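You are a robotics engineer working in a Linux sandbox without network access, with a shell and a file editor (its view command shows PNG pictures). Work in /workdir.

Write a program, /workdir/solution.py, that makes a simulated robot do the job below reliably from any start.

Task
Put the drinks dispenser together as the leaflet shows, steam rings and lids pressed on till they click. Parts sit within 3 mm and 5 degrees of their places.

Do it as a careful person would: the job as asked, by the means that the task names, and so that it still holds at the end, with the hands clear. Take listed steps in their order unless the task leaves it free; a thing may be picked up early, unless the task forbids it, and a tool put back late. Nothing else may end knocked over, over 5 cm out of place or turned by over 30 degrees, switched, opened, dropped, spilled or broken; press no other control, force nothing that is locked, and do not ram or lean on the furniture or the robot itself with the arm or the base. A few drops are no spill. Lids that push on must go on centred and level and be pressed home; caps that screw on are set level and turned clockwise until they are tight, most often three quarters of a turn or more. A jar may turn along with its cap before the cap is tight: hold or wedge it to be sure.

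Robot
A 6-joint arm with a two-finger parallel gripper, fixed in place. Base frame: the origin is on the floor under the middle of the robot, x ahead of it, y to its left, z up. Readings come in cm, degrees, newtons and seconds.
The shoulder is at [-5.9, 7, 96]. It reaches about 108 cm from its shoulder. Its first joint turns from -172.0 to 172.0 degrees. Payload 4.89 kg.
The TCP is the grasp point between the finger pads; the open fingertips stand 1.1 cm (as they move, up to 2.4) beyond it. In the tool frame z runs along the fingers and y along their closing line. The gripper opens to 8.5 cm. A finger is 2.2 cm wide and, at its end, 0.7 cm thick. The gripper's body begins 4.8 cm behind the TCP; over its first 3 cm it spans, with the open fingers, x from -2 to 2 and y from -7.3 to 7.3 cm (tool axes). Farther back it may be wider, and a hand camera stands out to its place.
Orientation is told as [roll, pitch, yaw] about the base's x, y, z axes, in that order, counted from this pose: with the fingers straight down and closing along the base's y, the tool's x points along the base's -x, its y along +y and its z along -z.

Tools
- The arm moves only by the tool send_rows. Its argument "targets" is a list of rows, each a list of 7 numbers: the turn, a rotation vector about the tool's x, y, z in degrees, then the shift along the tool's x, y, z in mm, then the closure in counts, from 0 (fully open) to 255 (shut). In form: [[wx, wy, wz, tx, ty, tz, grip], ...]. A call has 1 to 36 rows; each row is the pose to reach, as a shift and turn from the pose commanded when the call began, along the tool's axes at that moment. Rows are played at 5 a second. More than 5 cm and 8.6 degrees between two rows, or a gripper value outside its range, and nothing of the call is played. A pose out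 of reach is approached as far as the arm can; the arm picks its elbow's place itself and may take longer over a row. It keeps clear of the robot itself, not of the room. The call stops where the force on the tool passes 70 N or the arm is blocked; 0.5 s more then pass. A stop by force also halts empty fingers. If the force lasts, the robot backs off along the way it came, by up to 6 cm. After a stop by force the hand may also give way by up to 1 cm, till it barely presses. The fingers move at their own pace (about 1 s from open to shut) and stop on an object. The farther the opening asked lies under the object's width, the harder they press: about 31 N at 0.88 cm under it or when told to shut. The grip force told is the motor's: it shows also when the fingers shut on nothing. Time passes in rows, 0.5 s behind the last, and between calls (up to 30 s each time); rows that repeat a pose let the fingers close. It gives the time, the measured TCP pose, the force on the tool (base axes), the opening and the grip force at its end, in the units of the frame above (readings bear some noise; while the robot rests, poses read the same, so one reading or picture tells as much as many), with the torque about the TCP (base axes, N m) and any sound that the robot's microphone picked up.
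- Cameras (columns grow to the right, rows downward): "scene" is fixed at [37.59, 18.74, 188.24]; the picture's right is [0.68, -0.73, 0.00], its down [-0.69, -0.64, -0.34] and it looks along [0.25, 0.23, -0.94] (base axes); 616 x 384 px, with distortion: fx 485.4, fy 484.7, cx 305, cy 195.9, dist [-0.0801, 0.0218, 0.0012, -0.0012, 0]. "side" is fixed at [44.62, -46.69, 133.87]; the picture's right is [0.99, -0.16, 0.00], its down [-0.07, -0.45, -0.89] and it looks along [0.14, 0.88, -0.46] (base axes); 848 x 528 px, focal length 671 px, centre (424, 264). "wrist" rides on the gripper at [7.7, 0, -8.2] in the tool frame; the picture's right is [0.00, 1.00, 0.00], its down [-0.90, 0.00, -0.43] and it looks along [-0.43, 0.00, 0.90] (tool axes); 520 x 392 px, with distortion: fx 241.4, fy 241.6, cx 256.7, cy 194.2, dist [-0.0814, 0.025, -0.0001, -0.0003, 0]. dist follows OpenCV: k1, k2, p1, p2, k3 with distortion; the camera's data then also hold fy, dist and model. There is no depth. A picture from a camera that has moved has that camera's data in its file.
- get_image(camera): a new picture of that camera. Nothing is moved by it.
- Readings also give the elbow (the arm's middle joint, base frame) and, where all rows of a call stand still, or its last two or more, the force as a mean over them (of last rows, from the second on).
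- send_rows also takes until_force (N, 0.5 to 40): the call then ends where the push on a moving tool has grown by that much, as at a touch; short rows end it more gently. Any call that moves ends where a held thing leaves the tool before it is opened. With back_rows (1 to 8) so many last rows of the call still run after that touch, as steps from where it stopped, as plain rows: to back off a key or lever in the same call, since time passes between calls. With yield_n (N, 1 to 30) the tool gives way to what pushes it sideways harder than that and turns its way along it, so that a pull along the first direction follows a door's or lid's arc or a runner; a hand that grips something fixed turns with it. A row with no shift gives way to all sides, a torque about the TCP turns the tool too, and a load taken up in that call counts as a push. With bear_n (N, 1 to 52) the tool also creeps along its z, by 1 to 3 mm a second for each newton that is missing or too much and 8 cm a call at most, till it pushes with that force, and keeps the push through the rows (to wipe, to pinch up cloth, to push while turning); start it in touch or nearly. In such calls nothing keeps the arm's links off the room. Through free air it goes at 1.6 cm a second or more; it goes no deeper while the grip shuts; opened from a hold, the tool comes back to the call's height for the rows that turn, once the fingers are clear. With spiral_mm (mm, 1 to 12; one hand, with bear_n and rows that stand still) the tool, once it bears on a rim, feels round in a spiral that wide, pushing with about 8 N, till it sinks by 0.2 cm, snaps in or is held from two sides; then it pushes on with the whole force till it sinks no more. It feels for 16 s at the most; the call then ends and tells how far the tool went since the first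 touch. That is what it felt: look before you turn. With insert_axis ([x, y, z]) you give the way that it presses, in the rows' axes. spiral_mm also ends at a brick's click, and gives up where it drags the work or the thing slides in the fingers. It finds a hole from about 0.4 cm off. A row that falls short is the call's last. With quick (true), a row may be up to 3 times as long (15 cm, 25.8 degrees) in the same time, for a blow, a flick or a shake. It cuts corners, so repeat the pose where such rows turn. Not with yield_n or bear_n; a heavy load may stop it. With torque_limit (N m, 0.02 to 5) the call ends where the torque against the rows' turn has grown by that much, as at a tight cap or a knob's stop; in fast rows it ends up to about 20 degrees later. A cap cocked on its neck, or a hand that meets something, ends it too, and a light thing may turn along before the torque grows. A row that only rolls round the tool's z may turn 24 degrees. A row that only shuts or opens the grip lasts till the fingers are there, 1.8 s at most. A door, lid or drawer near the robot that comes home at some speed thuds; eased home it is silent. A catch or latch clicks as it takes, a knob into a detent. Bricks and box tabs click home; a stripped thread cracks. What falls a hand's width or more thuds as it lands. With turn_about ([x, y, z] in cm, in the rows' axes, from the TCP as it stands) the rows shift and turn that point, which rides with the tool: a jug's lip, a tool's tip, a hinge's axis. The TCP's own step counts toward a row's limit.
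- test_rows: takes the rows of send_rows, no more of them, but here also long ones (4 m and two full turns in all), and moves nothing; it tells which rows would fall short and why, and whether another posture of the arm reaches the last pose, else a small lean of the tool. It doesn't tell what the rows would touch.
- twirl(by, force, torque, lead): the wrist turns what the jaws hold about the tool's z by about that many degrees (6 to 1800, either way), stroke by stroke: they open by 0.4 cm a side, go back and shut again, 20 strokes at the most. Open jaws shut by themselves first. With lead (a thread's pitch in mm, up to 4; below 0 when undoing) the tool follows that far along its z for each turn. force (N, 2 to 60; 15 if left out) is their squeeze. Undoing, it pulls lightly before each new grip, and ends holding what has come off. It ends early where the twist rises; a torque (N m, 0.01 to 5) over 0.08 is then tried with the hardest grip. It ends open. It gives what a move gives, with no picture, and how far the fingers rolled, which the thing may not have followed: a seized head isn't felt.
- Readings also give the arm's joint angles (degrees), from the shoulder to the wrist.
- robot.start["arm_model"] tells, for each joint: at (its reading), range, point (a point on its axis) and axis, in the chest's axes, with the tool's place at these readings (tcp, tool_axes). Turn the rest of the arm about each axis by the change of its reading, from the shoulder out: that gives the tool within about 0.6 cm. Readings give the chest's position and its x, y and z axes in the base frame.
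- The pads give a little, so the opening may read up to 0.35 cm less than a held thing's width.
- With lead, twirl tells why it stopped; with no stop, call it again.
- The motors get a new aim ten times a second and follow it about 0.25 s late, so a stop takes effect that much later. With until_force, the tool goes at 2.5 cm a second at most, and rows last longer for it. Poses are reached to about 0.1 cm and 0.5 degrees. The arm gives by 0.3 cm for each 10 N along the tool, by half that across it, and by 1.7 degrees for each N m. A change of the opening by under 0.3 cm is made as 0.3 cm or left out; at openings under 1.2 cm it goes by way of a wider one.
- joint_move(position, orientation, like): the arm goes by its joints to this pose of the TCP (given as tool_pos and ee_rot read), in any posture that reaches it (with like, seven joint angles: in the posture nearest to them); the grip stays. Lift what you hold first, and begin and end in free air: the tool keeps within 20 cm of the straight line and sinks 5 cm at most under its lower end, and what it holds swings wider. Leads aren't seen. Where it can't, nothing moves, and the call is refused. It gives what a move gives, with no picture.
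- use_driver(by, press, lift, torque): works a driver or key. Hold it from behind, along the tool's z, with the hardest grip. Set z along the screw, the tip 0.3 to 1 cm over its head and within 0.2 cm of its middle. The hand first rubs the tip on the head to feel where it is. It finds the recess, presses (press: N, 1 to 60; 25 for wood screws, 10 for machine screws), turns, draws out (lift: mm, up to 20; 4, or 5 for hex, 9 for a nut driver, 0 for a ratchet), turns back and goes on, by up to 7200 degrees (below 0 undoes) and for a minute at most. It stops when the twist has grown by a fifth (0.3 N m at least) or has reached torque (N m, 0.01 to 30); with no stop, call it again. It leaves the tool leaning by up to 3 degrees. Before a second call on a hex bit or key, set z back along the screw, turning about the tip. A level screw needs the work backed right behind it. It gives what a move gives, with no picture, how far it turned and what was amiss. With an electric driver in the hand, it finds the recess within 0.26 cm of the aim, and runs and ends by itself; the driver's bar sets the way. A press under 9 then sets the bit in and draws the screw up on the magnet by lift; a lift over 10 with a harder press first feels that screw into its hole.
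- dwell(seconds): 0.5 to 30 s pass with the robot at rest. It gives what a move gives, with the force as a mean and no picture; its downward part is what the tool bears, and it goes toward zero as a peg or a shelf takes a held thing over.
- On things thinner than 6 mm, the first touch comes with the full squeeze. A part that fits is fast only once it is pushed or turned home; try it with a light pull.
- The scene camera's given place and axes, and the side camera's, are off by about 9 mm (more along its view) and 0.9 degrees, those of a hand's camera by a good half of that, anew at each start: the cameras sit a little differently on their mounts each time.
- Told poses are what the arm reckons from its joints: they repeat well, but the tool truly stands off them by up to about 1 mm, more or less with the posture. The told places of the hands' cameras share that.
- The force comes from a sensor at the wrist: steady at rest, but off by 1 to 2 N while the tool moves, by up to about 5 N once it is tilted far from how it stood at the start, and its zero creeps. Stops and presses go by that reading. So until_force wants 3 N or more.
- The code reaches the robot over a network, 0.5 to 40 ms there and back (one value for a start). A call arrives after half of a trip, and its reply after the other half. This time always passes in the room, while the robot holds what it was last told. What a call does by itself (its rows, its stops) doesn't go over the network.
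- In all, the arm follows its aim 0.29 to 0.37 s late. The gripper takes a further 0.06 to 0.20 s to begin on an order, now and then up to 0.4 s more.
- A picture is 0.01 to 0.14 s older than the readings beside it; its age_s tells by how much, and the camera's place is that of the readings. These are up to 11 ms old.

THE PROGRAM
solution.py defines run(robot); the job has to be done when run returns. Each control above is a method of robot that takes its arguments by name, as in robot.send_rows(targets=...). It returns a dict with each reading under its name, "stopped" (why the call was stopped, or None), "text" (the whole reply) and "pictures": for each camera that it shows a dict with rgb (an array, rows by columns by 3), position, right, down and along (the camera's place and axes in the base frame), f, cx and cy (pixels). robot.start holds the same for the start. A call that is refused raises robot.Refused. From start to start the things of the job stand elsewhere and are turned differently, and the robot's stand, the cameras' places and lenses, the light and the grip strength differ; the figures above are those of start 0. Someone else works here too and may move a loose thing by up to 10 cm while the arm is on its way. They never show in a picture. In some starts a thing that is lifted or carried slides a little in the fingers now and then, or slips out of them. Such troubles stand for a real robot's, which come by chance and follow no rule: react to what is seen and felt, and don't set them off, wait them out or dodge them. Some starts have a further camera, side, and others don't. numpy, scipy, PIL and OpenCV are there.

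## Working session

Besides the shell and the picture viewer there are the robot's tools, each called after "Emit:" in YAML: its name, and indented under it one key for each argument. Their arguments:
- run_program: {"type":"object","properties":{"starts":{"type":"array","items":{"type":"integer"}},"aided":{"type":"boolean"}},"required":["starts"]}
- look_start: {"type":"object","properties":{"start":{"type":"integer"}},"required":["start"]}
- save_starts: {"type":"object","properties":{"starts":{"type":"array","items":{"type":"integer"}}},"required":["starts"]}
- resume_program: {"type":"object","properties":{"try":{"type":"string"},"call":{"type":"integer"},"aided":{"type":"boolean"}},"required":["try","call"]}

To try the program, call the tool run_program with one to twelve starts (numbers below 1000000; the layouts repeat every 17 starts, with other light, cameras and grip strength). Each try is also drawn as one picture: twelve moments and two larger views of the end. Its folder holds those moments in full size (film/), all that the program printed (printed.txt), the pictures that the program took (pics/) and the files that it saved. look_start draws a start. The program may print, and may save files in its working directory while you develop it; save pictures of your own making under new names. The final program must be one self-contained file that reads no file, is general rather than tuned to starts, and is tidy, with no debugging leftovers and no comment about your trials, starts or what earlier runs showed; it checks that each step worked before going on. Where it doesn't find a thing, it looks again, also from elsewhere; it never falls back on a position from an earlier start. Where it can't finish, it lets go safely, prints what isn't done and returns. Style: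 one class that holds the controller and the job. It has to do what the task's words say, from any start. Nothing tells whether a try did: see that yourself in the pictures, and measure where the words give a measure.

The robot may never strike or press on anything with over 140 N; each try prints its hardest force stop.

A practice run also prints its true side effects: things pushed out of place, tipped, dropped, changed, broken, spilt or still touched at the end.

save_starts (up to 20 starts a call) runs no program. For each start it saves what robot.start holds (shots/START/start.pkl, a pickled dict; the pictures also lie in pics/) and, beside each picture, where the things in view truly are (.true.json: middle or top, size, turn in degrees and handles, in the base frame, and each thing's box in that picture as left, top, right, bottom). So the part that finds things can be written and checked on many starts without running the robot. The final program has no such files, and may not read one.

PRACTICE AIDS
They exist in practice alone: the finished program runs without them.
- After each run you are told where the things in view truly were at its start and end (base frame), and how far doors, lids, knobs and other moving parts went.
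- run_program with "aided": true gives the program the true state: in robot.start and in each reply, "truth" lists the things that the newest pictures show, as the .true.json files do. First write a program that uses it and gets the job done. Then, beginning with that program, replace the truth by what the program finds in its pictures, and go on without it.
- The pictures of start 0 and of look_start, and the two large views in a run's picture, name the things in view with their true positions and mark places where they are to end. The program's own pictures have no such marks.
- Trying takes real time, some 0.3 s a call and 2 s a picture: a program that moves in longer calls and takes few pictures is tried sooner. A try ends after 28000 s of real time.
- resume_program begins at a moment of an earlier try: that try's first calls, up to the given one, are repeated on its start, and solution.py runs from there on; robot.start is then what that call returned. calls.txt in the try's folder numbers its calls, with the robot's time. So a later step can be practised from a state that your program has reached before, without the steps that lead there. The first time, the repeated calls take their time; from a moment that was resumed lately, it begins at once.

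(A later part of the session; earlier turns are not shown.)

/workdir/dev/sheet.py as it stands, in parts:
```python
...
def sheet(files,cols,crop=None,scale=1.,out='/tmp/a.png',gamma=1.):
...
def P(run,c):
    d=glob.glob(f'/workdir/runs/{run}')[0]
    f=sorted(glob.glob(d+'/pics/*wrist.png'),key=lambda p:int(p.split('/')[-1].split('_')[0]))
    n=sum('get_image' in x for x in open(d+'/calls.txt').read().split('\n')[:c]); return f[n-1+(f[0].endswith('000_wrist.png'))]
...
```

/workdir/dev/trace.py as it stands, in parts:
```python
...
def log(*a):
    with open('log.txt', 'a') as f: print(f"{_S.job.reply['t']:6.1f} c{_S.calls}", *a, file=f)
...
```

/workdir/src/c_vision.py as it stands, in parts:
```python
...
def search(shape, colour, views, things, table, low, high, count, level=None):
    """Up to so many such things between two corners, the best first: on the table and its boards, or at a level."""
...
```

Emit:
run_program:
  starts: [51,52,53,54,58,59,61,62,64,65]
  aided: true

```text
start 51: the program ran to its end; ended at 1402 s after 856 calls; force stops 0; side effects: none; picture: runs/028_start51/film.png
truly, at the start (base frame, cm): drinks dispenser body middle [66.8, 50.3, 81.9], turned -38.0 degrees; drip pan middle [92.5, 33.8, 75.7], turned -45.0 degrees; drip grid middle [84.3, 27.0, 75.5], turned -45.0 degrees; red nozzle middle [81.2, 39.5, 76.6], turned -45.0 degrees; mixing funnel middle [73.1, 28.6, 76.7], turned -45.0 degrees; orange canister middle [55.2, 68.6, 78.3], turned -45.0 degrees; powder stirrer middle [31.9, 80.8, 76.8], turned -39.0 degrees; red nozzle middle [84.9, 35.8, 76.6], turned -45.0 degrees; mixing funnel middle [79.5, 22.2, 76.7], turned -45.0 degrees; cocoa canister middle [48.8, 75.0, 78.3], turned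 -45.0 degrees; powder stirrer middle [40.9, 67.0, 77.8], turned -45.0 degrees; red nozzle middle [86.9, 7.4, 75.6], turned 99.0 degrees; mixing funnel middle [90.6, 11.6, 76.3], turned -129.0 degrees; tea canister middle [42.4, 81.3, 78.3], turned -45.0 degrees; powder stirrer middle [48.9, 48.3, 76.0], turned -132.0 degrees; steam ring middle [68.3, 23.8, 75.7], turned -45.0 degrees
truly, at the end (base frame, cm): drinks dispenser body middle [66.8, 50.3, 81.9], turned -38.0 degrees; drip pan middle [77.1, 30.5, 81.7], turned -39.0 degrees; drip grid middle [84.3, 27.0, 75.5], turned -45.0 degrees; red nozzle middle [81.2, 39.5, 76.6], turned -45.0 degrees; mixing funnel middle [73.1, 28.6, 76.7], turned -45.0 degrees; orange canister middle [55.2, 68.6, 78.3], turned -45.0 degrees; powder stirrer middle [31.9, 80.8, 76.8], turned -39.0 degrees; red nozzle middle [84.9, 35.8, 76.6], turned -45.0 degrees; mixing funnel middle [79.5, 22.2, 76.7], turned -45.0 degrees; cocoa canister middle [48.8, 75.0, 78.3], turned -45.0 degrees; powder stirrer middle [40.9, 67.0, 77.8], turned -45.0 degrees; red nozzle middle [86.9, 7.4, 75.6], turned 99.0 degrees; mixing funnel middle [90.6, 11.6, 76.3], turned -129.0 degrees; tea canister middle [42.4, 81.3, 78.3], turned -45.0 degrees; powder stirrer middle [48.9, 48.3, 76.0], turned -132.0 degrees; steam ring middle [68.3, 23.8, 75.7], turned -45.0 degrees
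Not done: grey drip pan, grey drip grid, red nozzle, red nozzle, red nozzle, white funnel, white funnel, white funnel, blue steam ring, blue steam ring, blue steam ring, orange canister, brown canister, green canister, white stirrer, white stirrer, white stirrer, orange lid, brown lid, green lid
t1402 real1527 cpu233 rss245 0:slipped out; 0:no hold on the part; 0:part not found; 0:no hold on the part; 0:part not found; 0:no hold on the part; 0:part not found; 0:isn't where it was; 0:part not found; 0:isn't where it was; 0:part not found; 0:isn't where it was; 0:isn't where it was; 0:isn't where it was; 0:part not found; 0:no hold on the part

start 52: the program ran to its end; ended at 1229 s after 653 calls; force stops 0; side effects: none; picture: runs/028_start52/film.png
truly, at the start (base frame, cm): drinks dispenser body middle [60.2, 57.6, 81.9], turned -43.0 degrees; drip pan middle [85.4, 40.9, 75.7], turned -45.0 degrees; drip grid middle [77.2, 34.1, 75.5], turned -45.0 degrees; red nozzle middle [74.1, 46.5, 76.6], turned -45.0 degrees; mixing funnel middle [66.0, 35.6, 76.7], turned -45.0 degrees; orange canister middle [48.1, 75.7, 78.3], turned -45.0 degrees; powder stirrer middle [28.9, 79.6, 77.8], turned 57.0 degrees; red nozzle middle [94.1, 25.3, 75.2], turned 54.0 degrees; mixing funnel middle [72.4, 29.3, 76.7], turned -45.0 degrees; cocoa canister middle [41.7, 82.0, 78.3], turned -45.0 degrees; powder stirrer middle [33.8, 74.1, 77.8], turned -45.0 degrees; red nozzle middle [95.7, 31.5, 75.6], turned 90.0 degrees; mixing funnel middle [84.3, 17.8, 75.7], turned -18.0 degrees; tea canister middle [35.4, 88.4, 78.3], turned -45.0 degrees; powder stirrer middle [42.9, 66.2, 77.8], turned -111.0 degrees; steam ring middle [61.2, 30.8, 75.7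], turned -45.0 degrees
truly, at the end (base frame, cm): drinks dispenser body middle [60.2, 57.6, 81.9], turned -43.0 degrees; drip pan middle [55.2, 52.4, 75.9], turned -43.0 degrees; drip grid middle [56.8, 54.0, 76.5], turned 137.0 degrees; red nozzle middle [51.4, 59.6, 85.1], turned -29.0 degrees; mixing funnel middle [51.5, 59.6, 87.4], turned -30.0 degrees; orange canister middle [55.3, 63.7, 92.3], turned -43.0 degrees; powder stirrer middle [68.5, 55.2, 92.2], turned 49.0 degrees; red nozzle middle [62.7, 49.0, 85.1], turned -178.0 degrees; mixing funnel middle [57.0, 54.4, 87.4], turned -31.0 degrees; cocoa canister middle [60.9, 58.4, 92.3], turned -43.0 degrees; powder stirrer middle [62.8, 60.5, 92.2], turned -43.0 degrees; red nozzle middle [57.0, 54.3, 85.1], turned 120.0 degrees; mixing funnel middle [62.7, 48.9, 87.4], turned 44.0 degrees; tea canister middle [66.6, 53.1, 92.3], turned -43.0 degrees; powder stirrer middle [57.2, 65.7, 92.2], turned -133.0 degrees; steam ring middle [51.5, 59.6, 89.2], turned -17.0 degrees
The dispenser is assembled.
t1229 real1333 cpu98 rss246 6:slipped out; 9:slipped out; 10:no hold on the part; 14:slipped out; 15:slipped out

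start 53: the program ran to its end; ended at 1390 s after 747 calls; force stops 0; side effects: none; picture: runs/028_start53/film.png
truly, at the start (base frame, cm): drinks dispenser body middle [67.4, 56.0, 81.9], turned 54.0 degrees; drip pan middle [89.0, 37.3, 75.7], turned -45.0 degrees; drip grid middle [80.8, 30.5, 75.5], turned -45.0 degrees; red nozzle middle [76.5, 45.5, 76.6], turned -62.0 degrees; mixing funnel middle [69.6, 32.1, 76.7], turned -45.0 degrees; orange canister middle [51.2, 72.7, 78.3], turned -46.0 degrees; powder stirrer middle [28.5, 79.7, 77.8], turned 109.0 degrees; red nozzle middle [68.2, 22.6, 76.6], turned 141.0 degrees; mixing funnel middle [75.9, 25.7, 76.7], turned -45.0 degrees; cocoa canister middle [45.0, 79.1, 78.3], turned -46.0 degrees; powder stirrer middle [36.9, 71.4, 77.8], turned -46.0 degrees; red nozzle middle [90.9, 19.4, 75.6], turned -22.0 degrees; mixing funnel middle [96.7, 22.8, 75.7], turned -28.0 degrees; tea canister middle [38.7, 85.6, 78.3], turned -46.0 degrees; powder stirrer middle [40.0, 61.8, 77.8], turned 155.0 degrees; steam ring middle [64.8, 27.3, 75.7], turned -45.0 degrees
truly, at the end (base frame, cm): drinks dispenser body middle [67.4, 56.0, 81.9], turned 54.0 degrees; drip pan middle [73.3, 51.8, 75.9], turned 54.0 degrees; drip grid middle [71.5, 53.1, 76.5], turned -126.0 degrees; mixing funnel middle [66.5, 47.1, 87.4], turned -81.0 degrees; orange canister middle [62.0, 50.3, 92.3], turned 55.0 degrees; powder stirrer middle [68.8, 64.6, 92.2], turned 55.0 degrees; red nozzle middle [71.1, 53.4, 85.1], turned 156.0 degrees; mixing funnel middle [71.0, 53.4, 87.4], turned -32.0 degrees; cocoa canister middle [66.5, 56.7, 92.3], turned 54.0 degrees; powder stirrer middle [64.3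, 58.3, 92.2], turned -35.0 degrees; red nozzle middle [75.7, 59.7, 85.1], turned 1.0 degrees; mixing funnel middle [75.7, 59.6, 87.4], turned 98.0 degrees; tea canister middle [71.1, 62.9, 92.3], turned 54.0 degrees; powder stirrer middle [59.8, 51.9, 92.2], turned 144.0 degrees; steam ring middle [66.5, 47.1, 89.2], turned 5.0 degrees; orange canister lid middle [59.8, 52.0, 96.3], turned -125.0 degrees
The dispenser is assembled.
t1390 real1458 cpu102 rss246 0:slipped out; 3:no hold on the part; 7:slipped out; 8:slipped out; 10:slipped out; 13:slipped out; 14:slipped out; 14:slipped out

start 54: the program ran to its end; ended at 2197 s after 1108 calls; force stops 23, the hardest at 72 N; side effects: machine lid1 is still touched; picture: runs/028_start54/film.png
truly, at the start (base frame, cm): drinks dispenser body middle [56.3, 42.5, 81.9], turned -131.0 degrees; drip pan middle [81.9, 30.3, 75.7], turned -45.0 degrees; drip grid middle [73.7, 23.5, 75.5], turned -45.0 degrees; red nozzle middle [70.7, 38.6, 76.6], turned -36.0 degrees; mixing funnel middle [62.5, 25.0, 76.7], turned -45.0 degrees; orange canister middle [50.4, 65.5, 78.3], turned 80.0 degrees; powder stirrer middle [27.1, 78.1, 77.8], turned -141.0 degrees; red nozzle middle [74.2, 32.2, 76.6], turned -45.0 degrees; mixing funnel middle [89.4, 16.6, 76.2], turned 121.0 degrees; cocoa canister middle [37.9, 70.2, 78.3], turned -48.0 degrees; powder stirrer middle [29.5, 62.7, 77.8], turned -48.0 degrees; red nozzle middle [84.0, 22.5, 76.6], turned -45.0 degrees; mixing funnel middle [80.9, 6.8, 75.7], turned -83.0 degrees; tea canister middle [38.6, 85.4, 77.3], turned -135.0 degrees; powder stirrer middle [41.0, 56.2, 77.8], turned 121.0 degrees; steam ring middle [57.7, 20.2, 75.7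], turned -45.0 degrees
truly, at the end (base frame, cm): drinks dispenser body middle [56.4, 45.5, 81.9], turned -115.0 degrees; drip pan middle [49.7, 48.7, 75.9], turned -115.0 degrees; drip grid middle [51.8, 47.8, 76.5], turned 64.0 degrees; red nozzle middle [55.6, 54.6, 85.1], turned -19.0 degrees; mixing funnel middle [55.5, 54.6, 87.4], turned 37.0 degrees; orange canister middle [60.7, 52.2, 92.3], turned -116.0 degrees; powder stirrer middle [28.3, 66.2, 80.8], turned 141.0 degrees; red nozzle middle [52.4, 47.5, 85.1], turned -145.0 degrees; mixing funnel middle [52.5, 47.4, 87.4], turned 5.0 degrees; cocoa canister middle [26.1, 67.8, 80.9], turned -127.0 degrees; powder stirrer middle [63.2, 50.9, 92.2], turned -115.0 degrees; red nozzle middle [49.0, 40.5, 85.1], turned -31.0 degrees; mixing funnel middle [49.0, 40.5, 87.4], turned -21.0 degrees; tea canister middle [54.0, 38.0, 92.3], turned -115.0 degrees; powder stirrer middle [56.5, 36.9, 92.2], turned 64.0 degrees; steam ring middle [55.5, 54.6, 89.2], turned -15.0 degrees
ABORT
t2197 real2442 cpu169 rss251 0:slipped out; 1:slipped out; 1:slipped out; 1:slipped out; 3:isn't where it was; 3:slipped out; 5:slipped out; 6:slipped out; 7:slipped out; 7:slipped out; 18:didn't go in; 12:stopped on the way; 12:stopped on the way; 12:stopped on the way; 12:stopped on the way; 12:stopped on the way; 12:stopped on the way; 12:stopped on the way; 12:stopped on the way; 12:stopped on the way; 12:stopped on the w

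start 58: the program ran to its end; ended at 1400 s after 720 calls; force stops 0; side effects: none; picture: runs/028_start58/film.png
truly, at the start (base frame, cm): drinks dispenser body middle [58.5, 57.1, 81.9], turned -45.0 degrees; drip pan middle [85.4, 40.9, 75.7], turned -45.0 degrees; drip grid middle [77.2, 34.1, 75.5], turned -45.0 degrees; red nozzle middle [66.8, 45.8, 75.5], turned 150.0 degrees; mixing funnel middle [66.0, 35.6, 76.7], turned -45.0 degrees; orange canister middle [52.5, 76.9, 78.3], turned 130.0 degrees; powder stirrer middle [21.4, 88.1, 76.8], turned -114.0 degrees; red nozzle middle [88.7, 24.5, 75.6], turned 113.0 degrees; mixing funnel middle [72.4, 29.3, 76.7], turned -45.0 degrees; cocoa canister middle [41.7, 82.0, 78.3], turned -45.0 degrees; powder stirrer middle [33.8, 74.1, 77.8], turned -45.0 degrees; red nozzle middle [87.5, 33.1, 76.6], turned -45.0 degrees; mixing funnel middle [78.8, 22.9, 76.7], turned -45.0 degrees; tea canister middle [37.4, 90.6, 78.3], turned -36.0 degrees; powder stirrer middle [39.6, 55.2, 76.8], turned 44.0 degrees; steam ring middle [61.2, 30.8, 75.7], turned -45.0 degrees
truly, at the end (base frame, cm): drinks dispenser body middle [58.6, 57.1, 81.9], turned -45.0 degrees; drip pan middle [53.5, 52.0, 75.9], turned -45.0 degrees; drip grid middle [55.1, 53.6, 76.5], turned -45.0 degrees; red nozzle middle [49.8, 59.4, 85.1], turned 120.0 degrees; mixing funnel middle [49.8, 59.4, 87.4], turned -14.0 degrees; orange canister middle [53.9, 63.4, 92.3], turned -45.0 degrees; powder stirrer middle [66.8, 54.4, 92.2], turned 136.0 degrees; red nozzle middle [60.8, 48.4, 85.1], turned 138.0 degrees; mixing funnel middle [55.2, 54.0, 87.4], turned -24.0 degrees; cocoa canister middle [59.3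, 57.9, 92.3], turned -45.0 degrees; powder stirrer middle [61.3, 60.0, 92.2], turned -45.0 degrees; red nozzle middle [55.3, 54.0, 85.1], turned -26.0 degrees; mixing funnel middle [60.7, 48.4, 87.4], turned -13.0 degrees; tea canister middle [64.8, 52.4, 92.3], turned -45.0 degrees; powder stirrer middle [55.9, 65.4, 92.2], turned -43.0 degrees; steam ring middle [49.8, 59.4, 89.2], turned -20.0 degrees
The dispenser is assembled.
t1400 real1533 cpu116 rss246 2:slipped out; 3:slipped out; 10:slipped out; 14:slipped out; 14:slipped out; 16:slipped out; 16:slipped out

start 59: the program ran to its end; ended at 1499 s after 775 calls; force stops 0; side effects: none; picture: runs/028_start59/film.png
truly, at the start (base frame, cm): drinks dispenser body middle [60.4, 45.5, 81.9], turned -42.0 degrees; drip pan middle [86.3, 27.1, 75.7], turned -50.0 degrees; drip grid middle [77.6, 21.0, 75.5], turned -50.0 degrees; red nozzle middle [75.5, 33.7, 76.6], turned -50.0 degrees; mixing funnel middle [89.3, 8.1, 76.2], turned -145.0 degrees; orange canister middle [48.1, 61.5, 78.3], turned -45.0 degrees; powder stirrer middle [29.8, 74.9, 77.8], turned -52.0 degrees; red nozzle middle [78.9, 29.7, 76.6], turned -50.0 degrees; mixing funnel middle [72.4, 16.6, 76.7], turned -50.0 degrees; cocoa canister middle [41.7, 67.9, 78.3], turned -45.0 degrees; powder stirrer middle [33.8, 60.0, 77.8], turned -45.0 degrees; red nozzle middle [87.8, 19.2, 76.6], turned -50.0 degrees; mixing funnel middle [78.2, 9.7, 76.7], turned -50.0 degrees; tea canister middle [39.9, 79.2, 78.3], turned 156.0 degrees; powder stirrer middle [43.8, 51.9, 77.8], turned 40.0 degrees; steam ring middle [63.3, 18.4, 75.7], turned 147.0 degrees
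truly, at the end (base frame, cm): drinks dispenser body middle [60.4, 45.5, 81.9], turned -42.0 degrees; drip pan middle [55.7, 40.1, 75.9], turned -42.0 degrees; drip grid middle [57.2, 41.8, 76.5], turned -42.0 degrees; red nozzle middle [51.7, 47.4, 85.1], turned -13.0 degrees; mixing funnel middle [63.4, 36.9, 87.4], turned -32.0 degrees; orange canister middle [55.4, 51.5, 92.3], turned -42.0 degrees; powder stirrer middle [68.8, 43.2, 92.2], turned -131.0 degrees; red nozzle middle [57.3, 42.1, 85.1], turned -27.0 degrees; mixing funnel middle [51.7, 47.4, 87.4], turned -89.0 degrees; cocoa canister middle [61.1, 46.4, 92.3], turned -42.0 degrees; powder stirrer middle [63.0, 48.4, 92.2], turned -41.0 degrees; red nozzle middle [63.3, 36.9, 85.1], turned -27.0 degrees; mixing funnel middle [57.2, 42.1, 87.4], turned -15.0 degrees; tea canister middle [66.8, 41.1, 92.3], turned -42.0 degrees; powder stirrer middle [57.3, 53.6, 92.2], turned 47.0 degrees; steam ring middle [51.7, 47.4, 89.2], turned 178.0 degrees
The dispenser is assembled.
t1499 real1584 cpu99 rss247 2:slipped out; 3:slipped out; 3:slipped out; 5:slipped out; 5:slipped out; 6:slipped out; 8:slipped out; 9:slipped out; 14:slipped out

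start 61: the program ran to its end; ended at 376 s after 196 calls; force stops 0; side effects: none; picture: runs/028_start61/film.png
truly, at the start (base frame, cm): drinks dispenser body middle [67.0, 49.7, 81.9], turned -47.0 degrees; drip pan middle [92.5, 33.8, 75.7], turned -45.0 degrees; drip grid middle [84.3, 27.0, 75.5], turned -45.0 degrees; red nozzle middle [81.2, 39.5, 76.6], turned -45.0 degrees; mixing funnel middle [73.1, 28.6, 76.7], turned -45.0 degrees; orange canister middle [55.2, 68.6, 78.3], turned -45.0 degrees; powder stirrer middle [34.5, 73.4, 77.8], turned -45.0 degrees; red nozzle middle [96.0, 15.4, 75.6], turned -56.0 degrees; mixing funnel middle [79.5, 22.2, 76.7], turned -45.0 degrees; cocoa canister middle [48.8, 75.0, 78.3], turned -45.0 degrees; powder stirrer middle [40.9, 67.0, 77.8], turned -45.0 degrees; red nozzle middle [72.2, 19.4, 76.6], turned 120.0 degrees; mixing funnel middle [85.8, 15.8, 76.7], turned -45.0 degrees; tea canister middle [45.8, 85.5, 78.3], turned -35.0 degrees; powder stirrer middle [42.9, 55.8, 77.8], turned 121.0 degrees; steam ring middle [82.8, 6.4, 75.4], turned 147.0 degrees
truly, at the end (base frame, cm): drinks dispenser body middle [67.0, 49.7, 81.9], turned -47.0 degrees; drip pan middle [89.2, 33.5, 76.4], turned -59.0 degrees; drip grid middle [84.3, 27.0, 75.5], turned -45.0 degrees; red nozzle middle [81.2, 39.4, 76.6], turned -41.0 degrees; mixing funnel middle [73.1, 28.6, 76.7], turned -45.0 degrees; orange canister middle [55.2, 68.6, 78.3], turned -45.0 degrees; powder stirrer middle [34.5, 73.4, 77.8], turned -45.0 degrees; red nozzle middle [96.0, 15.4, 75.6], turned -56.0 degrees; mixing funnel middle [79.5, 22.2, 76.7], turned -45.0 degrees; cocoa canister middle [48.8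, 75.0, 78.3], turned -45.0 degrees; powder stirrer middle [40.9, 67.0, 77.8], turned -45.0 degrees; red nozzle middle [72.2, 19.4, 76.6], turned 120.0 degrees; mixing funnel middle [85.8, 15.8, 76.7], turned -45.0 degrees; tea canister middle [45.8, 85.5, 78.3], turned -35.0 degrees; powder stirrer middle [42.9, 55.8, 77.8], turned 121.0 degrees; steam ring middle [82.8, 6.4, 75.4], turned 147.0 degrees
Not done: grey drip pan, grey drip grid, red nozzle, red nozzle, red nozzle, white funnel, white funnel, white funnel, blue steam ring, blue steam ring, blue steam ring, orange canister, brown canister, green canister, white stirrer, white stirrer, white stirrer, orange lid, brown lid, green lid
t376 real448 cpu60 rss245 0:slipped out; 0:no grip on the part; 0:no grip on the part; 0:no grip on the part; 0:no grip on the part; 0:no grip on the part; 0:no grip on the part; 0:no grip on the part; 0:no grip on the part; 0:no grip on the part; 0:no grip on the part; 0:no grip on the part; 0:no grip on the part; 0:no grip on the part; 0:no grip on the part; 0:no grip on the part

start 62: the program ran to its end; ended at 1537 s after 787 calls; force stops 0; side effects: none; picture: runs/028_start62/film.png
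truly, at the start (base frame, cm): drinks dispenser body middle [69.5, -27.9, 81.9], turned -136.0 degrees; drip pan middle [52.3, -54.9, 75.7], turned -135.0 degrees; drip grid middle [45.6, -46.6, 75.5], turned -135.0 degrees; red nozzle middle [58.0, -43.6, 76.6], turned -135.0 degrees; mixing funnel middle [47.2, -35.5, 76.7], turned -135.0 degrees; orange canister middle [86.6, -16.0, 78.3], turned -136.0 degrees; powder stirrer middle [94.9, 7.5, 77.8], turned 112.0 degrees; red nozzle middle [54.3, -47.2, 76.6], turned -135.0 degrees; mixing funnel middle [40.8, -41.8, 76.7], turned -135.0 degrees; cocoa canister middle [93.1, -9.8, 78.3], turned -136.0 degrees; powder stirrer middle [85.4, -1.7, 77.8], turned -136.0 degrees; red nozzle middle [36.8, -46.7, 76.6], turned -76.0 degrees; mixing funnel middle [37.7, -62.4, 75.7], turned 80.0 degrees; tea canister middle [99.6, -3.6, 78.3], turned -136.0 degrees; powder stirrer middle [60.4, -13.9, 76.8], turned 167.0 degrees; steam ring middle [42.4, -30.6, 75.7], turned -135.0 degrees
truly, at the end (base frame, cm): drinks dispenser body middle [69.5, -27.9, 81.9], turned -136.0 degrees; drip pan middle [64.6, -22.6, 75.9], turned -137.0 degrees; drip grid middle [66.2, -24.3, 76.5], turned 43.0 degrees; red nozzle middle [72.2, -19.2, 85.1], turned -111.0 degrees; mixing funnel middle [72.2, -19.2, 87.4], turned -116.0 degrees; orange canister middle [75.9, -23.4, 92.3], turned -136.0 degrees; powder stirrer middle [66.5, -36.2, 92.2], turned 134.0 degrees; red nozzle middle [66.5, -24.6, 85.1], turned -122.0 degrees; mixing funnel middle [66.5, -24.5, 87.4], turned -126.0 degrees; cocoa canister middle [70.2, -28.7, 92.3], turned -136.0 degrees; powder stirrer middle [77.8, -25.4, 92.2], turned -137.0 degrees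; red nozzle middle [60.8, -30.0, 85.1], turned -62.0 degrees; mixing funnel middle [60.9, -29.9, 87.4], turned 138.0 degrees; tea canister middle [64.6, -34.1, 92.3], turned -136.0 degrees; powder stirrer middle [72.2, -30.8, 92.2], turned 134.0 degrees; steam ring middle [72.2, -19.2, 89.2], turned -108.0 degrees
The dispenser is assembled.
t1537 real1584 cpu107 rss247 0:slipped out; 4:slipped out; 4:slipped out; 4:slipped out; 5:slipped out; 6:no hold on the part; 8:slipped out; 10:slipped out; 10:slipped out

start 64: the program ran to its end; ended at 2482 s after 1242 calls; force stops 0; side effects: machine mixer2 on the floor; picture: runs/028_start64/film.png
truly, at the start (base frame, cm): drinks dispenser body middle [66.1, 49.5, 81.9], turned -50.0 degrees; drip pan middle [92.5, 33.8, 75.7], turned -45.0 degrees; drip grid middle [84.3, 27.0, 75.5], turned -45.0 degrees; red nozzle middle [83.1, 43.1, 76.6], turned 54.0 degrees; mixing funnel middle [73.1, 28.6, 76.7], turned -45.0 degrees; orange canister middle [55.2, 68.6, 78.3], turned -45.0 degrees; powder stirrer middle [29.2, 80.0, 76.8], turned 150.0 degrees; red nozzle middle [90.8, 9.8, 75.6], turned 155.0 degrees; mixing funnel middle [79.5, 22.2, 76.7], turned -45.0 degrees; cocoa canister middle [48.8, 75.0, 78.3], turned -45.0 degrees; powder stirrer middle [40.9, 67.0, 77.8], turned -45.0 degrees; red nozzle middle [87.0, 6.3, 75.6], turned 156.0 degrees; mixing funnel middle [103.2, 23.5, 75.7], turned -125.0 degrees; tea canister middle [42.4, 81.3, 78.3], turned -45.0 degrees; powder stirrer middle [44.6, 61.0, 77.8], turned 72.0 degrees; steam ring middle [68.3, 23.8, 75.7], turned -45.0 degrees
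truly, at the end (base frame, cm): drinks dispenser body middle [66.1, 49.5, 81.9], turned -50.0 degrees; drip pan middle [60.7, 44.9, 75.9], turned -50.0 degrees; drip grid middle [62.4, 46.3, 76.5], turned -50.0 degrees; red nozzle middle [57.5, 52.5, 85.1], turned 55.0 degrees; mixing funnel middle [57.5, 52.5, 87.4], turned -18.0 degrees; orange canister middle [51.5, 71.6, 78.3], turned -49.0 degrees; powder stirrer middle [26.5, 83.2, 76.8], turned 162.0 degrees; red nozzle middle [62.5, 46.6, 85.1], turned -177.0 degrees; mixing funnel middle [62.5, 46.6, 87.4], turned -16.0 degrees; cocoa canister middle [45.8, 78.3, 78.3], turned -49.0 degrees; powder stirrer middle [37.5, 70.8, 77.8], turned -49.0 degrees; red nozzle middle [67.6, 40.7, 85.1], turned 179.0 degrees; mixing funnel middle [148.2, -33.6, 2.2], turned -141.0 degrees; tea canister middle [39.9, 85.1, 78.3], turned -49.0 degrees; powder stirrer middle [40.7, 64.7, 77.8], turned 68.0 degrees; steam ring middle [68.3, 23.8, 75.7], turned -45.0 degrees
Not done: white funnel, blue steam ring, blue steam ring, blue steam ring, orange canister, brown canister, green canister, white stirrer, white stirrer, white stirrer, orange lid, brown lid, green lid
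t2482 real2515 cpu650 rss246 1:slipped out; 1:no grip on the part; 1:part not found; 1:part not found; 1:isn't where it was; 6:slipped out; 7:slipped out; 7:slipped out; 7:slipped out; 7:part not found; 7:isn't where it was; 7:part not found; 7:no hold on the part; 7:part not found; 7:no hold on the part; 7:part not found; 7:no hold on the part; 7:part not found; 7:no grip on the part; 7:part not found; 7:no grip on the part;

start 65: the program ran to its end; ended at 858 s after 455 calls; force stops 0; side effects: none; picture: runs/028_start65/film.png
truly, at the start (base frame, cm): drinks dispenser body middle [57.6, 50.3, 81.9], turned -51.0 degrees; drip pan middle [81.9, 30.3, 75.7], turned -45.0 degrees; drip grid middle [73.7, 23.5, 75.5], turned -45.0 degrees; red nozzle middle [69.4, 38.7, 76.6], turned -120.0 degrees; mixing funnel middle [62.5, 25.0, 76.7], turned -45.0 degrees; orange canister middle [44.5, 65.1, 78.3], turned -45.0 degrees; powder stirrer middle [24.0, 80.0, 76.8], turned 141.0 degrees; red nozzle middle [89.8, 16.8, 75.6], turned -122.0 degrees; mixing funnel middle [68.9, 18.7, 76.7], turned -45.0 degrees; cocoa canister middle [38.2, 71.4, 78.3], turned -45.0 degrees; powder stirrer middle [28.2, 62.4, 77.8], turned -137.0 degrees; red nozzle middle [74.9, 11.1, 76.6], turned 48.0 degrees; mixing funnel middle [81.6, 8.6, 75.7], turned -107.0 degrees; tea canister middle [31.8, 77.8, 78.3], turned -45.0 degrees; powder stirrer middle [40.8, 36.8, 76.8], turned 64.0 degrees; steam ring middle [57.7, 20.2, 75.7], turned -45.0 degrees
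truly, at the end (base frame, cm): drinks dispenser body middle [57.6, 50.3, 81.9], turned -51.0 degrees; drip pan middle [68.2, 28.7, 76.8], turned -45.0 degrees; drip grid middle [72.9, 22.8, 75.5], turned -45.0 degrees; red nozzle middle [69.4, 38.8, 76.6], turned -120.0 degrees; mixing funnel middle [62.2, 24.9, 77.2], turned -64.0 degrees; orange canister middle [44.5, 65.1, 78.3], turned -45.0 degrees; powder stirrer middle [24.0, 80.0, 76.8], turned 141.0 degrees; red nozzle middle [89.8, 16.8, 75.6], turned -122.0 degrees; mixing funnel middle [68.8, 18.6, 76.7], turned -45.0 degrees; cocoa canister middle [38.2, 71.4, 78.3], turned -45.0 degrees; powder stirrer middle [28.2, 62.4, 77.8], turned -137.0 degrees; red nozzle middle [74.9, 11.1, 76.6], turned 48.0 degrees; mixing funnel middle [81.6, 8.6, 75.7], turned -107.0 degrees; tea canister middle [31.8, 77.8, 78.3], turned -45.0 degrees; powder stirrer middle [40.8, 36.8, 76.8], turned 64.0 degrees; steam ring middle [57.7, 20.2, 75.7], turned -45.0 degrees
Not done: grey drip pan, grey drip grid, red nozzle, red nozzle, red nozzle, white funnel, white funnel, white funnel, blue steam ring, blue steam ring, blue steam ring, orange canister, brown canister, green canister, white stirrer, white stirrer, white stirrer, orange lid, brown lid, green lid
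t858 real952 cpu135 rss249 0:slipped out; 0:no grip on the part; 0:no hold on the part; 0:no hold on the part; 0:isn't where it was; 0:part not found; 0:no grip on the part; 0:no hold on the part; 0:no hold on the part; 0:no hold on the part; 0:no hold on the part; 0:no hold on the part; 0:part not found; 0:isn't where it was; 0:no hold on the part; 0:no hold on the part
```

```bash
cd /workdir; awk '/== step 18 /{p=1} p' runs/028_start54/log.txt | head -64 | cut -c1-210
```

```text
1632.5 c833 == step 18 lid real1691
1632.5 c833 grasp lid brown final=True cost0.6 w1.0 lean0 phi0 st41
1639.4 c837  refit lid v1 m0.66 e4.5 g0.66 flat [-0.01  0.09  0.  ]  #122
1645.8 c840  width 0.99
1654.0 c844  body 1 [-0.06  0.01  0.01  0.05] m0.55 e5.0
1654.0 c844  hold lid m0.50 w0.99 [0.15 0.   0.11] [ 0.    2.15 -0.03]   body[-0.02 -0.08  0.07] #123
1654.0 c844  seat [ 0.04  0.   -0.13]
1657.5 c847    > {'until_force': 5} stopped in row 5: touch [ 0.  -0.2  0.4]
1659.0 c847  feel short 0.85 [ 0.04  0.07 -0.85]
1659.0 c848    > {'bear_n': 8} mean force: [-0.57, -0.31, 6.35] | the tool went since the first touch: [-0.05, 0.36, -0.34] | heard: snap | stopped in row 5: it sank and bears again, or is held from two sides [
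1666.4 c849    > {'bear_n': 1} mean force: [0.15, -0.53, 0.18] [ 0.2 -1.1  1.8]
1667.7 c850    > {'until_force': 5} stopped in row 4: touch [-0.7 -0.5 -0.4]
1669.0 c850  feel short 0.50 [ 0.08  0.01 -0.49]
1669.0 c850  lead_in False tool-way [-0.2  -0.19  0.39]
1672.7 c854  body 1 [-0.02  0.    0.01  0.01] m0.64 e5.1
1672.7 c854  hold lid m0.41 w0.99 [0. 0. 0.] [ 0.    0.02 -0.03]   body[-0.03 -0.1   0.06] #124
1672.7 c854  seat [ 0.03  0.01 -0.19]
1674.9 c856    > {'until_force': 5} stopped in row 4: touch [ 0.1 -0.3  0.2]
1676.2 c856  feel short 1.06 [ 0.04 -0.03 -1.06]
1676.2 c857    > {'bear_n': 8} mean force: [-1.13, -0.62, 5.95] | the tool went since the first touch: [-0.08, 0.05, -0.18] [-0.8 -0.9  7.5]
1693.5 c858    > {'bear_n': 1} mean force: [0.04, -0.15, 1.75] [ 0.2 -0.5 -0.1]
1694.8 c859    > {'until_force': 5} stopped in row 3: touch [ 0.5 -0.4  0.1]
1695.9 c859  feel short 0.90 [ 0.01  0.   -0.9 ]
1695.9 c859  lead_in False tool-way [-0.05 -0.17  0.8 ]
1699.6 c863  body 1 [0.01 0.   0.01 0.04] m0.66 e5.5
1699.6 c863  hold lid m0.35 w0.99 [-0.03  0.   -0.  ] [ 0.   -0.   -0.04]   body[-0.03 -0.09  0.05] #125
1699.6 c863  seat [ 0.03  0.01 -0.19]
1703.0 c866    > {'until_force': 5} stopped in row 5: touch [-0.1 -0.2  0.1]
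1704.5 c866  feel short 0.89 [ 0.01 -0.07 -0.88]
1704.5 c867    > {'bear_n': 8} mean force: [-1.38, -0.44, 5.81] | the tool went since the first touch: [-0.08, 0.04, -0.14] [-1.6 -2.8  7.5]
1721.8 c868    > {'bear_n': 1} mean force: [0.09, -2.18, 1.96] [ 0.4 -2.7  0.6]
1723.1 c869    > {'until_force': 5} stopped in row 4: touch [-0.4 -1.  -0.1]
1724.4 c869  feel short 0.76 [ 0.04  0.02 -0.76]
1724.4 c869  lead_in False tool-way [-0.06 -0.2   0.66]
1727.0 c871 !! the part didn't go in
1733.6 c875  body 2 [ 0.06 -0.02  0.01 -0.01] m0.53 e4.6
1738.3 c877    > {} stops so far: 1, the hardest at 70 N | stopped in row 2: the force on the tool passed its limit at 70 N (the readings are from after the stop) [ 0.7 -1.7  2.7]
1752.9 c886  body 4 [-0.02 -0.02  0.02 -0.1 ] m0.53 e6.4
1752.9 c886  refit lid v4 m0.59 e7.8 g0.59 tilt0 [-0.04 -0.01  0.05]  
1752.9 c886  refit stirrer v4 m0.60 e3.3 g0.60 tilt0 [-0.01 -0.04  0.09] true[-0.08  0.02  0.06] 
1752.9 c886  refit stirrer v4 m0.02 e-2.8 g0.06 tilt1 [-0.02  0.07  0.08]  
1752.9 c886  refit stirrer v4 m0.00 e-0.0 g0.00 tilt0 [0. 0. 0.] true[-0.12 -0.05  0.15] 
1752.9 c886  refit canister v4 m0.11 e-4.2 g0.11 tilt1 [ 0.16 -0.03 -0.06]  
1752.9 c886  refit ring v4 m0.60 e6.9 g0.60 tilt0 [ 0.01 -0.06 -0.03]  
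1752.9 c886  refit ring v4 m0.33 e1.6 g0.45 tilt1 [ 0.23  0.01 -0.09]  
1752.9 c886  refit ring v4 m0.58 e6.7 g0.58 tilt0 [-0.12  0.07 -0.05] true[-0.06 -0.07  0.09] 
1752.9 c886  refit grid v4 m0.61 e13.9 g0.61 tilt2 [-0.06  0.07  0.14] true[ 0.11 -0.19 -0.15] 
1752.9 c886 look_over 18 16
1752.9 c886 == step 12 canister real1868
1761.0 c888  steady 1.70/0.56 -> 1.68/0.62
1763.2 c889 !! stopped on the way
1770.8 c894  body 2 [-0.01  0.02  0.01  0.11] m0.52 e4.8
1777.0 c896  steady 1.69/0.41 -> 1.69/0.85
1792.0 c906  body 4 [ 0.01 -0.01  0.02 -0.08] m0.52 e6.0
1792.0 c906  refit lid v4 m0.57 e7.3 g0.58 tilt0 [-0.03 -0.02  0.06]  
1792.0 c906  refit stirrer v4 m0.66 e3.9 g0.66 tilt0 [-0.01 -0.01  0.07] true[-0.08 -0.01  0.08] 
1792.0 c906  refit stirrer v4 m0.00 e-0.0 g0.00 tilt0 [0. 0. 0.] true[-0.12 -0.05  0.15] 
1792.0 c906  refit ring v4 m0.60 e7.0 g0.60 tilt1 [-0.01 -0.04 -0.04]  
1792.0 c906  refit ring v4 m0.33 e1.6 g0.45 tilt1 [ 0.21  0.02 -0.08]  
1792.0 c906  refit ring v4 m0.59 e6.9 g0.59 tilt1 [-0.13  0.08 -0.06] true[-0.05 -0.08  0.1 ] 
1792.0 c906  refit grid v4 m0.60 e13.5 g0.60 tilt2 [ 0.02 -0.02 -0.08] true[ 0.02 -0.1   0.06] 
1792.0 c906 look_over 16 16
1792.0 c906 == step 12 canister real1918
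1800.6 c908  steady 1.73/0.41 -> 1.70/0.70
```

```bash
cd /workdir; for r in 51 61 65 62 53; do echo == $r; grep -A22 -m1 "DROP pan" runs/028_start$r/log.txt | grep -E "DROP|located|!!|grasp|short|width" | cut -c1-130 | head -8; done; cd dev; python -c "
from sheet import *
import re
I=[]
for r in (51,61,65):
    run=f'028_start{r}'; c=int(re.search(r'c(\d+) +located pan',open(f'/workdir/runs/{run}/log.txt').read().split('DROP pan')[1]).group(1))
    I+=[P(run,c-2),P(run,c)]
sheet(I,2,gamma=.7,scale=1.3)"
```

```text
== 51
  99.1 c51 DROP pan 7 [66.08, 30.42, 98.91] False
 102.0 c51 !! the part slipped out
 262.8 c152  located pan m0.30 [68.62 68.24 96.18] tilt1 
 262.8 c152 grasp pan grey final=True cost1.5 w3.5 lean19 phi20 st76
 282.7 c161 !! no hold on the part
 306.1 c178 !! part not found
== 61
 101.8 c50 DROP pan 2 [78.99, 29.26, 95.06] False
 103.7 c50 !! the part slipped out
 132.3 c67  located pan m0.51 [89.2  33.56 75.64] tilt0 true[-0.   -0.06  0.76]
 156.4 c79  located pan m0.43 [89.26 33.66 75.64] tilt0 true[-0.06 -0.16  0.76]
 156.4 c79 !! no grip on the part
 170.1 c87  located pan m0.49 [89.45 33.72 75.64] tilt0 true[-0.25 -0.22  0.76]
 170.1 c87 !! no grip on the part
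 185.1 c95  located pan m0.48 [89.43 33.75 75.64] tilt0 true[-0.23 -0.25  0.76]
== 65
 101.9 c51 DROP pan 6 [61.14, 27.86, 98.97] True
 106.2 c51 !! the part slipped out
 133.4 c68  located pan m0.50 [69.01 28.73 75.73] tilt0 true[-0.41  0.07  1.87]
 156.8 c80  located pan m0.61 [44.74 54.71 92.62] tilt1 
 181.0 c92  located pan m0.44 [70.55 27.83 74.84] tilt3 
 181.0 c92 !! no grip on the part
 197.8 c100  located pan m0.43 [68.61 29.17 75.73] tilt0 true[-0.01 -0.37  1.87]
 204.7 c104  located grid m0.58 [73.74 23.5  75.57] tilt0 true[-0.04 -0.1  -0.07]
== 62
== 53
```

View /tmp/a.png

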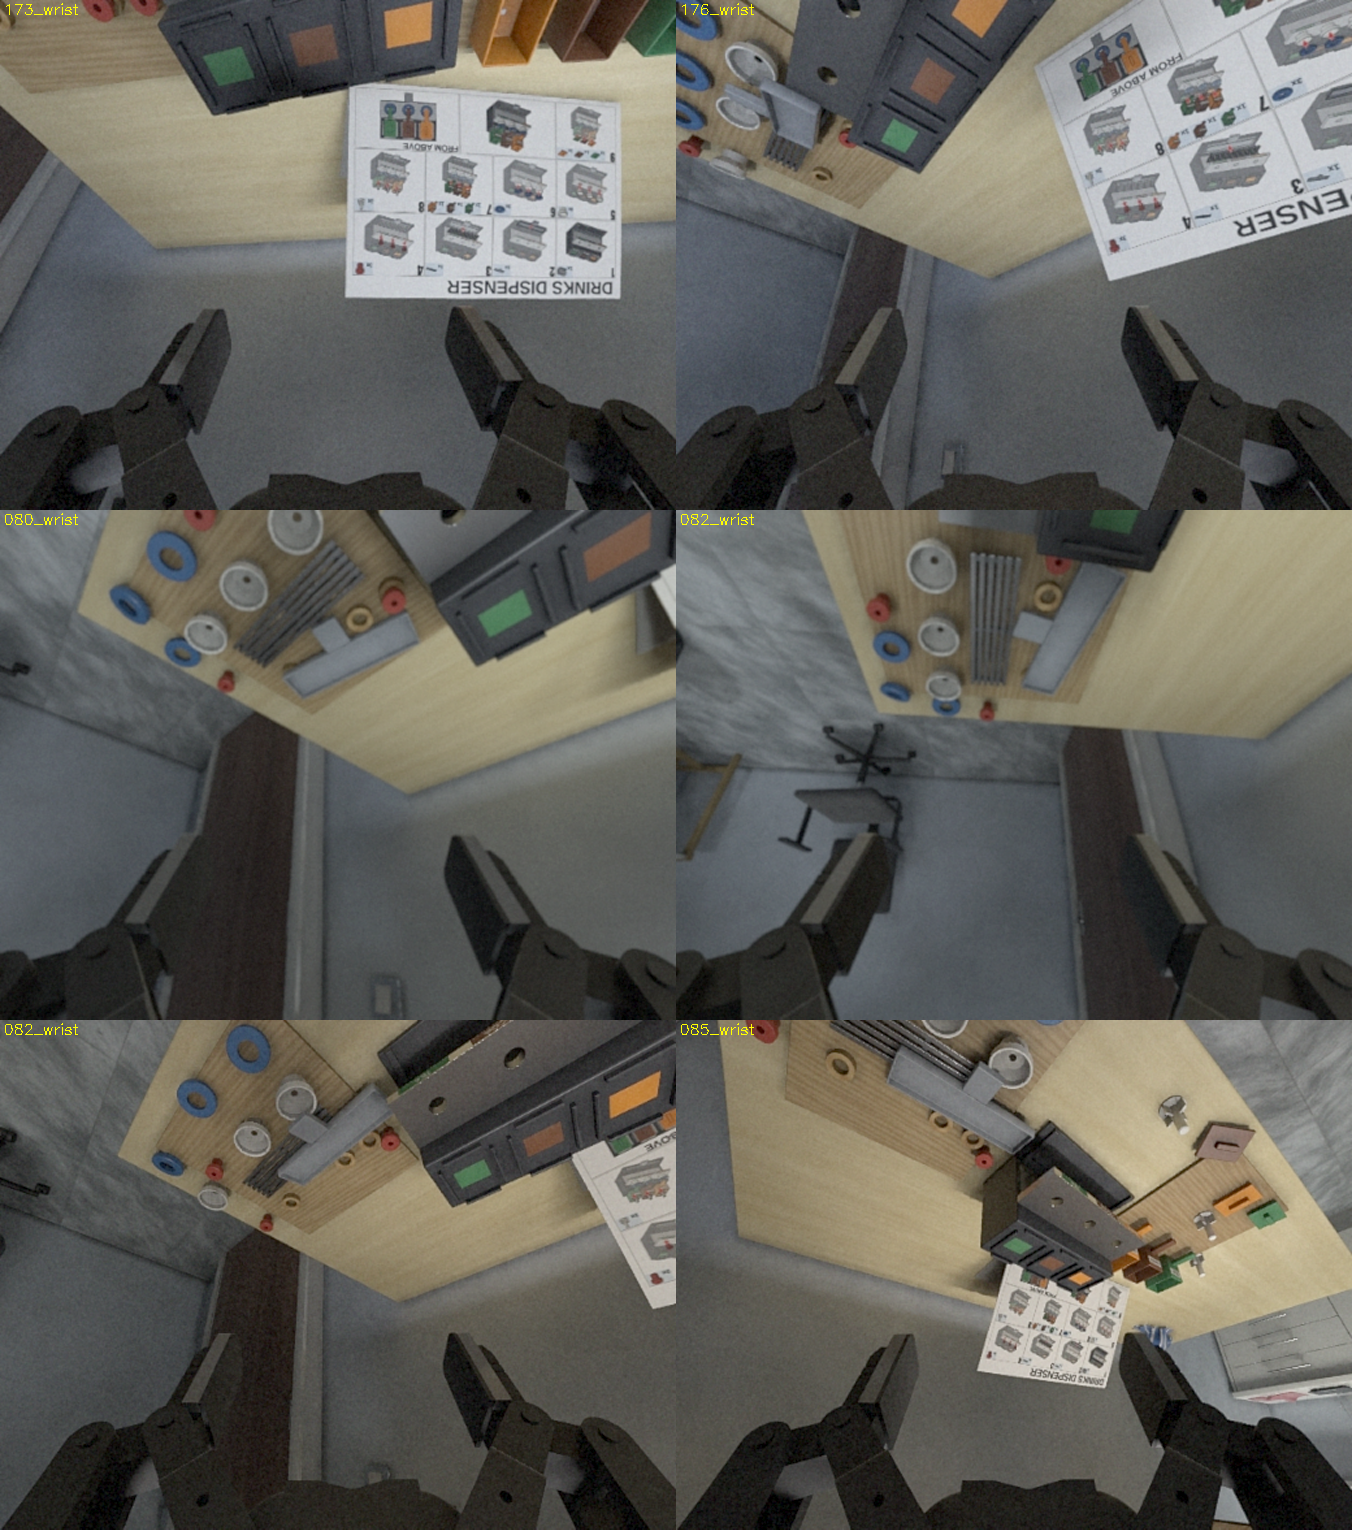

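```bash
cd /workdir; for r in 51 61 65; do echo == $r; grep -A75 -m1 "DROP pan" runs/028_start$r/log.txt | grep -E "refit pan|located|!!|look_over" | cut -c1-110 | head -16; done
```

```text
== 51
 102.0 c51 !! the part slipped out
 110.5 c56 look_over 0 0
 117.0 c60  refit pan v2 m0.21 e-1.2 g0.27 tilt1 [ 0.3  -0.05  0.41]  #3
 130.8 c68  refit pan v6 m0.22 e-1.3 g0.26 tilt1 [-0.02  0.03 -0.01]  #5
 252.6 c144  refit pan v2 m0.16 e-2.5 g0.21 tilt3 [-0.15  0.08  0.17]  #7
 262.8 c152  refit pan v6 m0.15 e-4.6 g0.20 tilt2 [ 0.05  0.05 -0.09]  #9
 262.8 c152  located pan m0.30 [68.62 68.24 96.18] tilt1 
 272.6 c156  refit pan v1 m0.27 e0.3 g0.27 tilt3 [-0.12  0.21  0.02]  #10
 282.7 c161 !! no hold on the part
 290.4 c166 look_over 0 0
 295.9 c170  refit pan v2 m0.26 e0.2 g0.26 tilt3 [ 0.07  0.05 -0.11]  #12
 306.1 c178  refit pan v6 m0.27 e1.0 g0.27 tilt3 [ 0.04 -0.01 -0.04]  #14
 306.1 c178 !! part not found
 313.8 c182 look_over 0 0
 427.9 c258  refit pan v2 m0.14 e-3.0 g0.20 tilt2 [-0.    0.01  0.03]  #16
 437.9 c266  refit pan v6 m0.15 e-4.5 g0.21 tilt2 [ 0.03  0.03 -0.07]  #18
== 61
 103.7 c50 !! the part slipped out
 112.6 c55 look_over 0 0
 119.5 c59  refit pan v2 m0.23 e-0.6 g0.30 tilt1 [0.02 0.   0.01]  #3
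 132.3 c67  refit pan v6 m0.18 e-3.3 g0.24 tilt1 [ 0.04 -0.01  0.  ]  #5
 132.3 c67  located pan m0.51 [89.2  33.56 75.64] tilt0 true[-0.   -0.06  0.76]
 143.8 c71  refit pan v2 m0.39 e3.7 g0.39 flat [-0.07  0.08  0.  ] true[ 0.06 -0.14  0.76] #7
 156.4 c79  refit pan v6 m0.43 e8.0 g0.43 flat [0.05 0.1  0.  ] true[-0.06 -0.16  0.76] #9
 156.4 c79  located pan m0.43 [89.26 33.66 75.64] tilt0 true[-0.06 -0.16  0.76]
 156.4 c79 !! no grip on the part
 163.4 c83 look_over 0 0
 170.1 c87  refit pan v2 m0.57 e8.6 g0.57 tilt3 [-0.08 -0.04  0.53] true[ 0.02 -0.12  0.23] 
 170.1 c87  located pan m0.49 [89.45 33.72 75.64] tilt0 true[-0.25 -0.22  0.76]
 170.1 c87 !! no grip on the part
 178.5 c91 look_over 0 0
 185.1 c95  refit pan v2 m0.48 e6.1 g0.48 flat [-0.02  0.03  0.  ] true[-0.23 -0.25  0.76] #11
 185.1 c95  located pan m0.48 [89.43 33.75 75.64] tilt0 true[-0.23 -0.25  0.76]
== 65
 106.2 c51 !! the part slipped out
 115.0 c56 look_over 0 0
 120.9 c60  refit pan v2 m0.16 e-2.3 g0.19 tilt3 [ 0.2  -0.18 -0.28]  #3
 133.4 c68  refit pan v6 m0.16 e-4.2 g0.19 tilt2 [-0.06 -0.02  0.17]  #5
 133.4 c68  located pan m0.50 [69.01 28.73 75.73] tilt0 true[-0.41  0.07  1.87]
 144.3 c72  refit pan v2 m0.38 e3.3 g0.38 flat [-0.03  0.39  0.  ] true[-0.38 -0.32  1.87] #7
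 156.8 c80  refit pan v6 m0.39 e6.1 g0.39 flat [0.12 0.27 0.  ] true[-0.53 -0.2   1.87] #9
 156.8 c80  located pan m0.61 [44.74 54.71 92.62] tilt1 
 168.7 c84  refit pan v2 m0.11 e-3.8 g0.16 tilt2 [-0.07 -0.04  0.11]  #11
 181.0 c92  refit pan v6 m0.13 e-5.5 g0.18 tilt1 [-0.04 -0.01  0.04]  #13
 181.0 c92  located pan m0.44 [70.55 27.83 74.84] tilt3 
 181.0 c92 !! no grip on the part
 190.4 c96 look_over 0 0
 197.8 c100  refit pan v2 m0.38 e1.6 g0.41 tilt7 [-0.27  0.08 -0.02]  #15
 197.8 c100  located pan m0.43 [68.61 29.17 75.73] tilt0 true[-0.01 -0.37  1.87]
 204.7 c104  located grid m0.58 [73.74 23.5  75.57] tilt0 true[-0.04 -0.1  -0.07]
```

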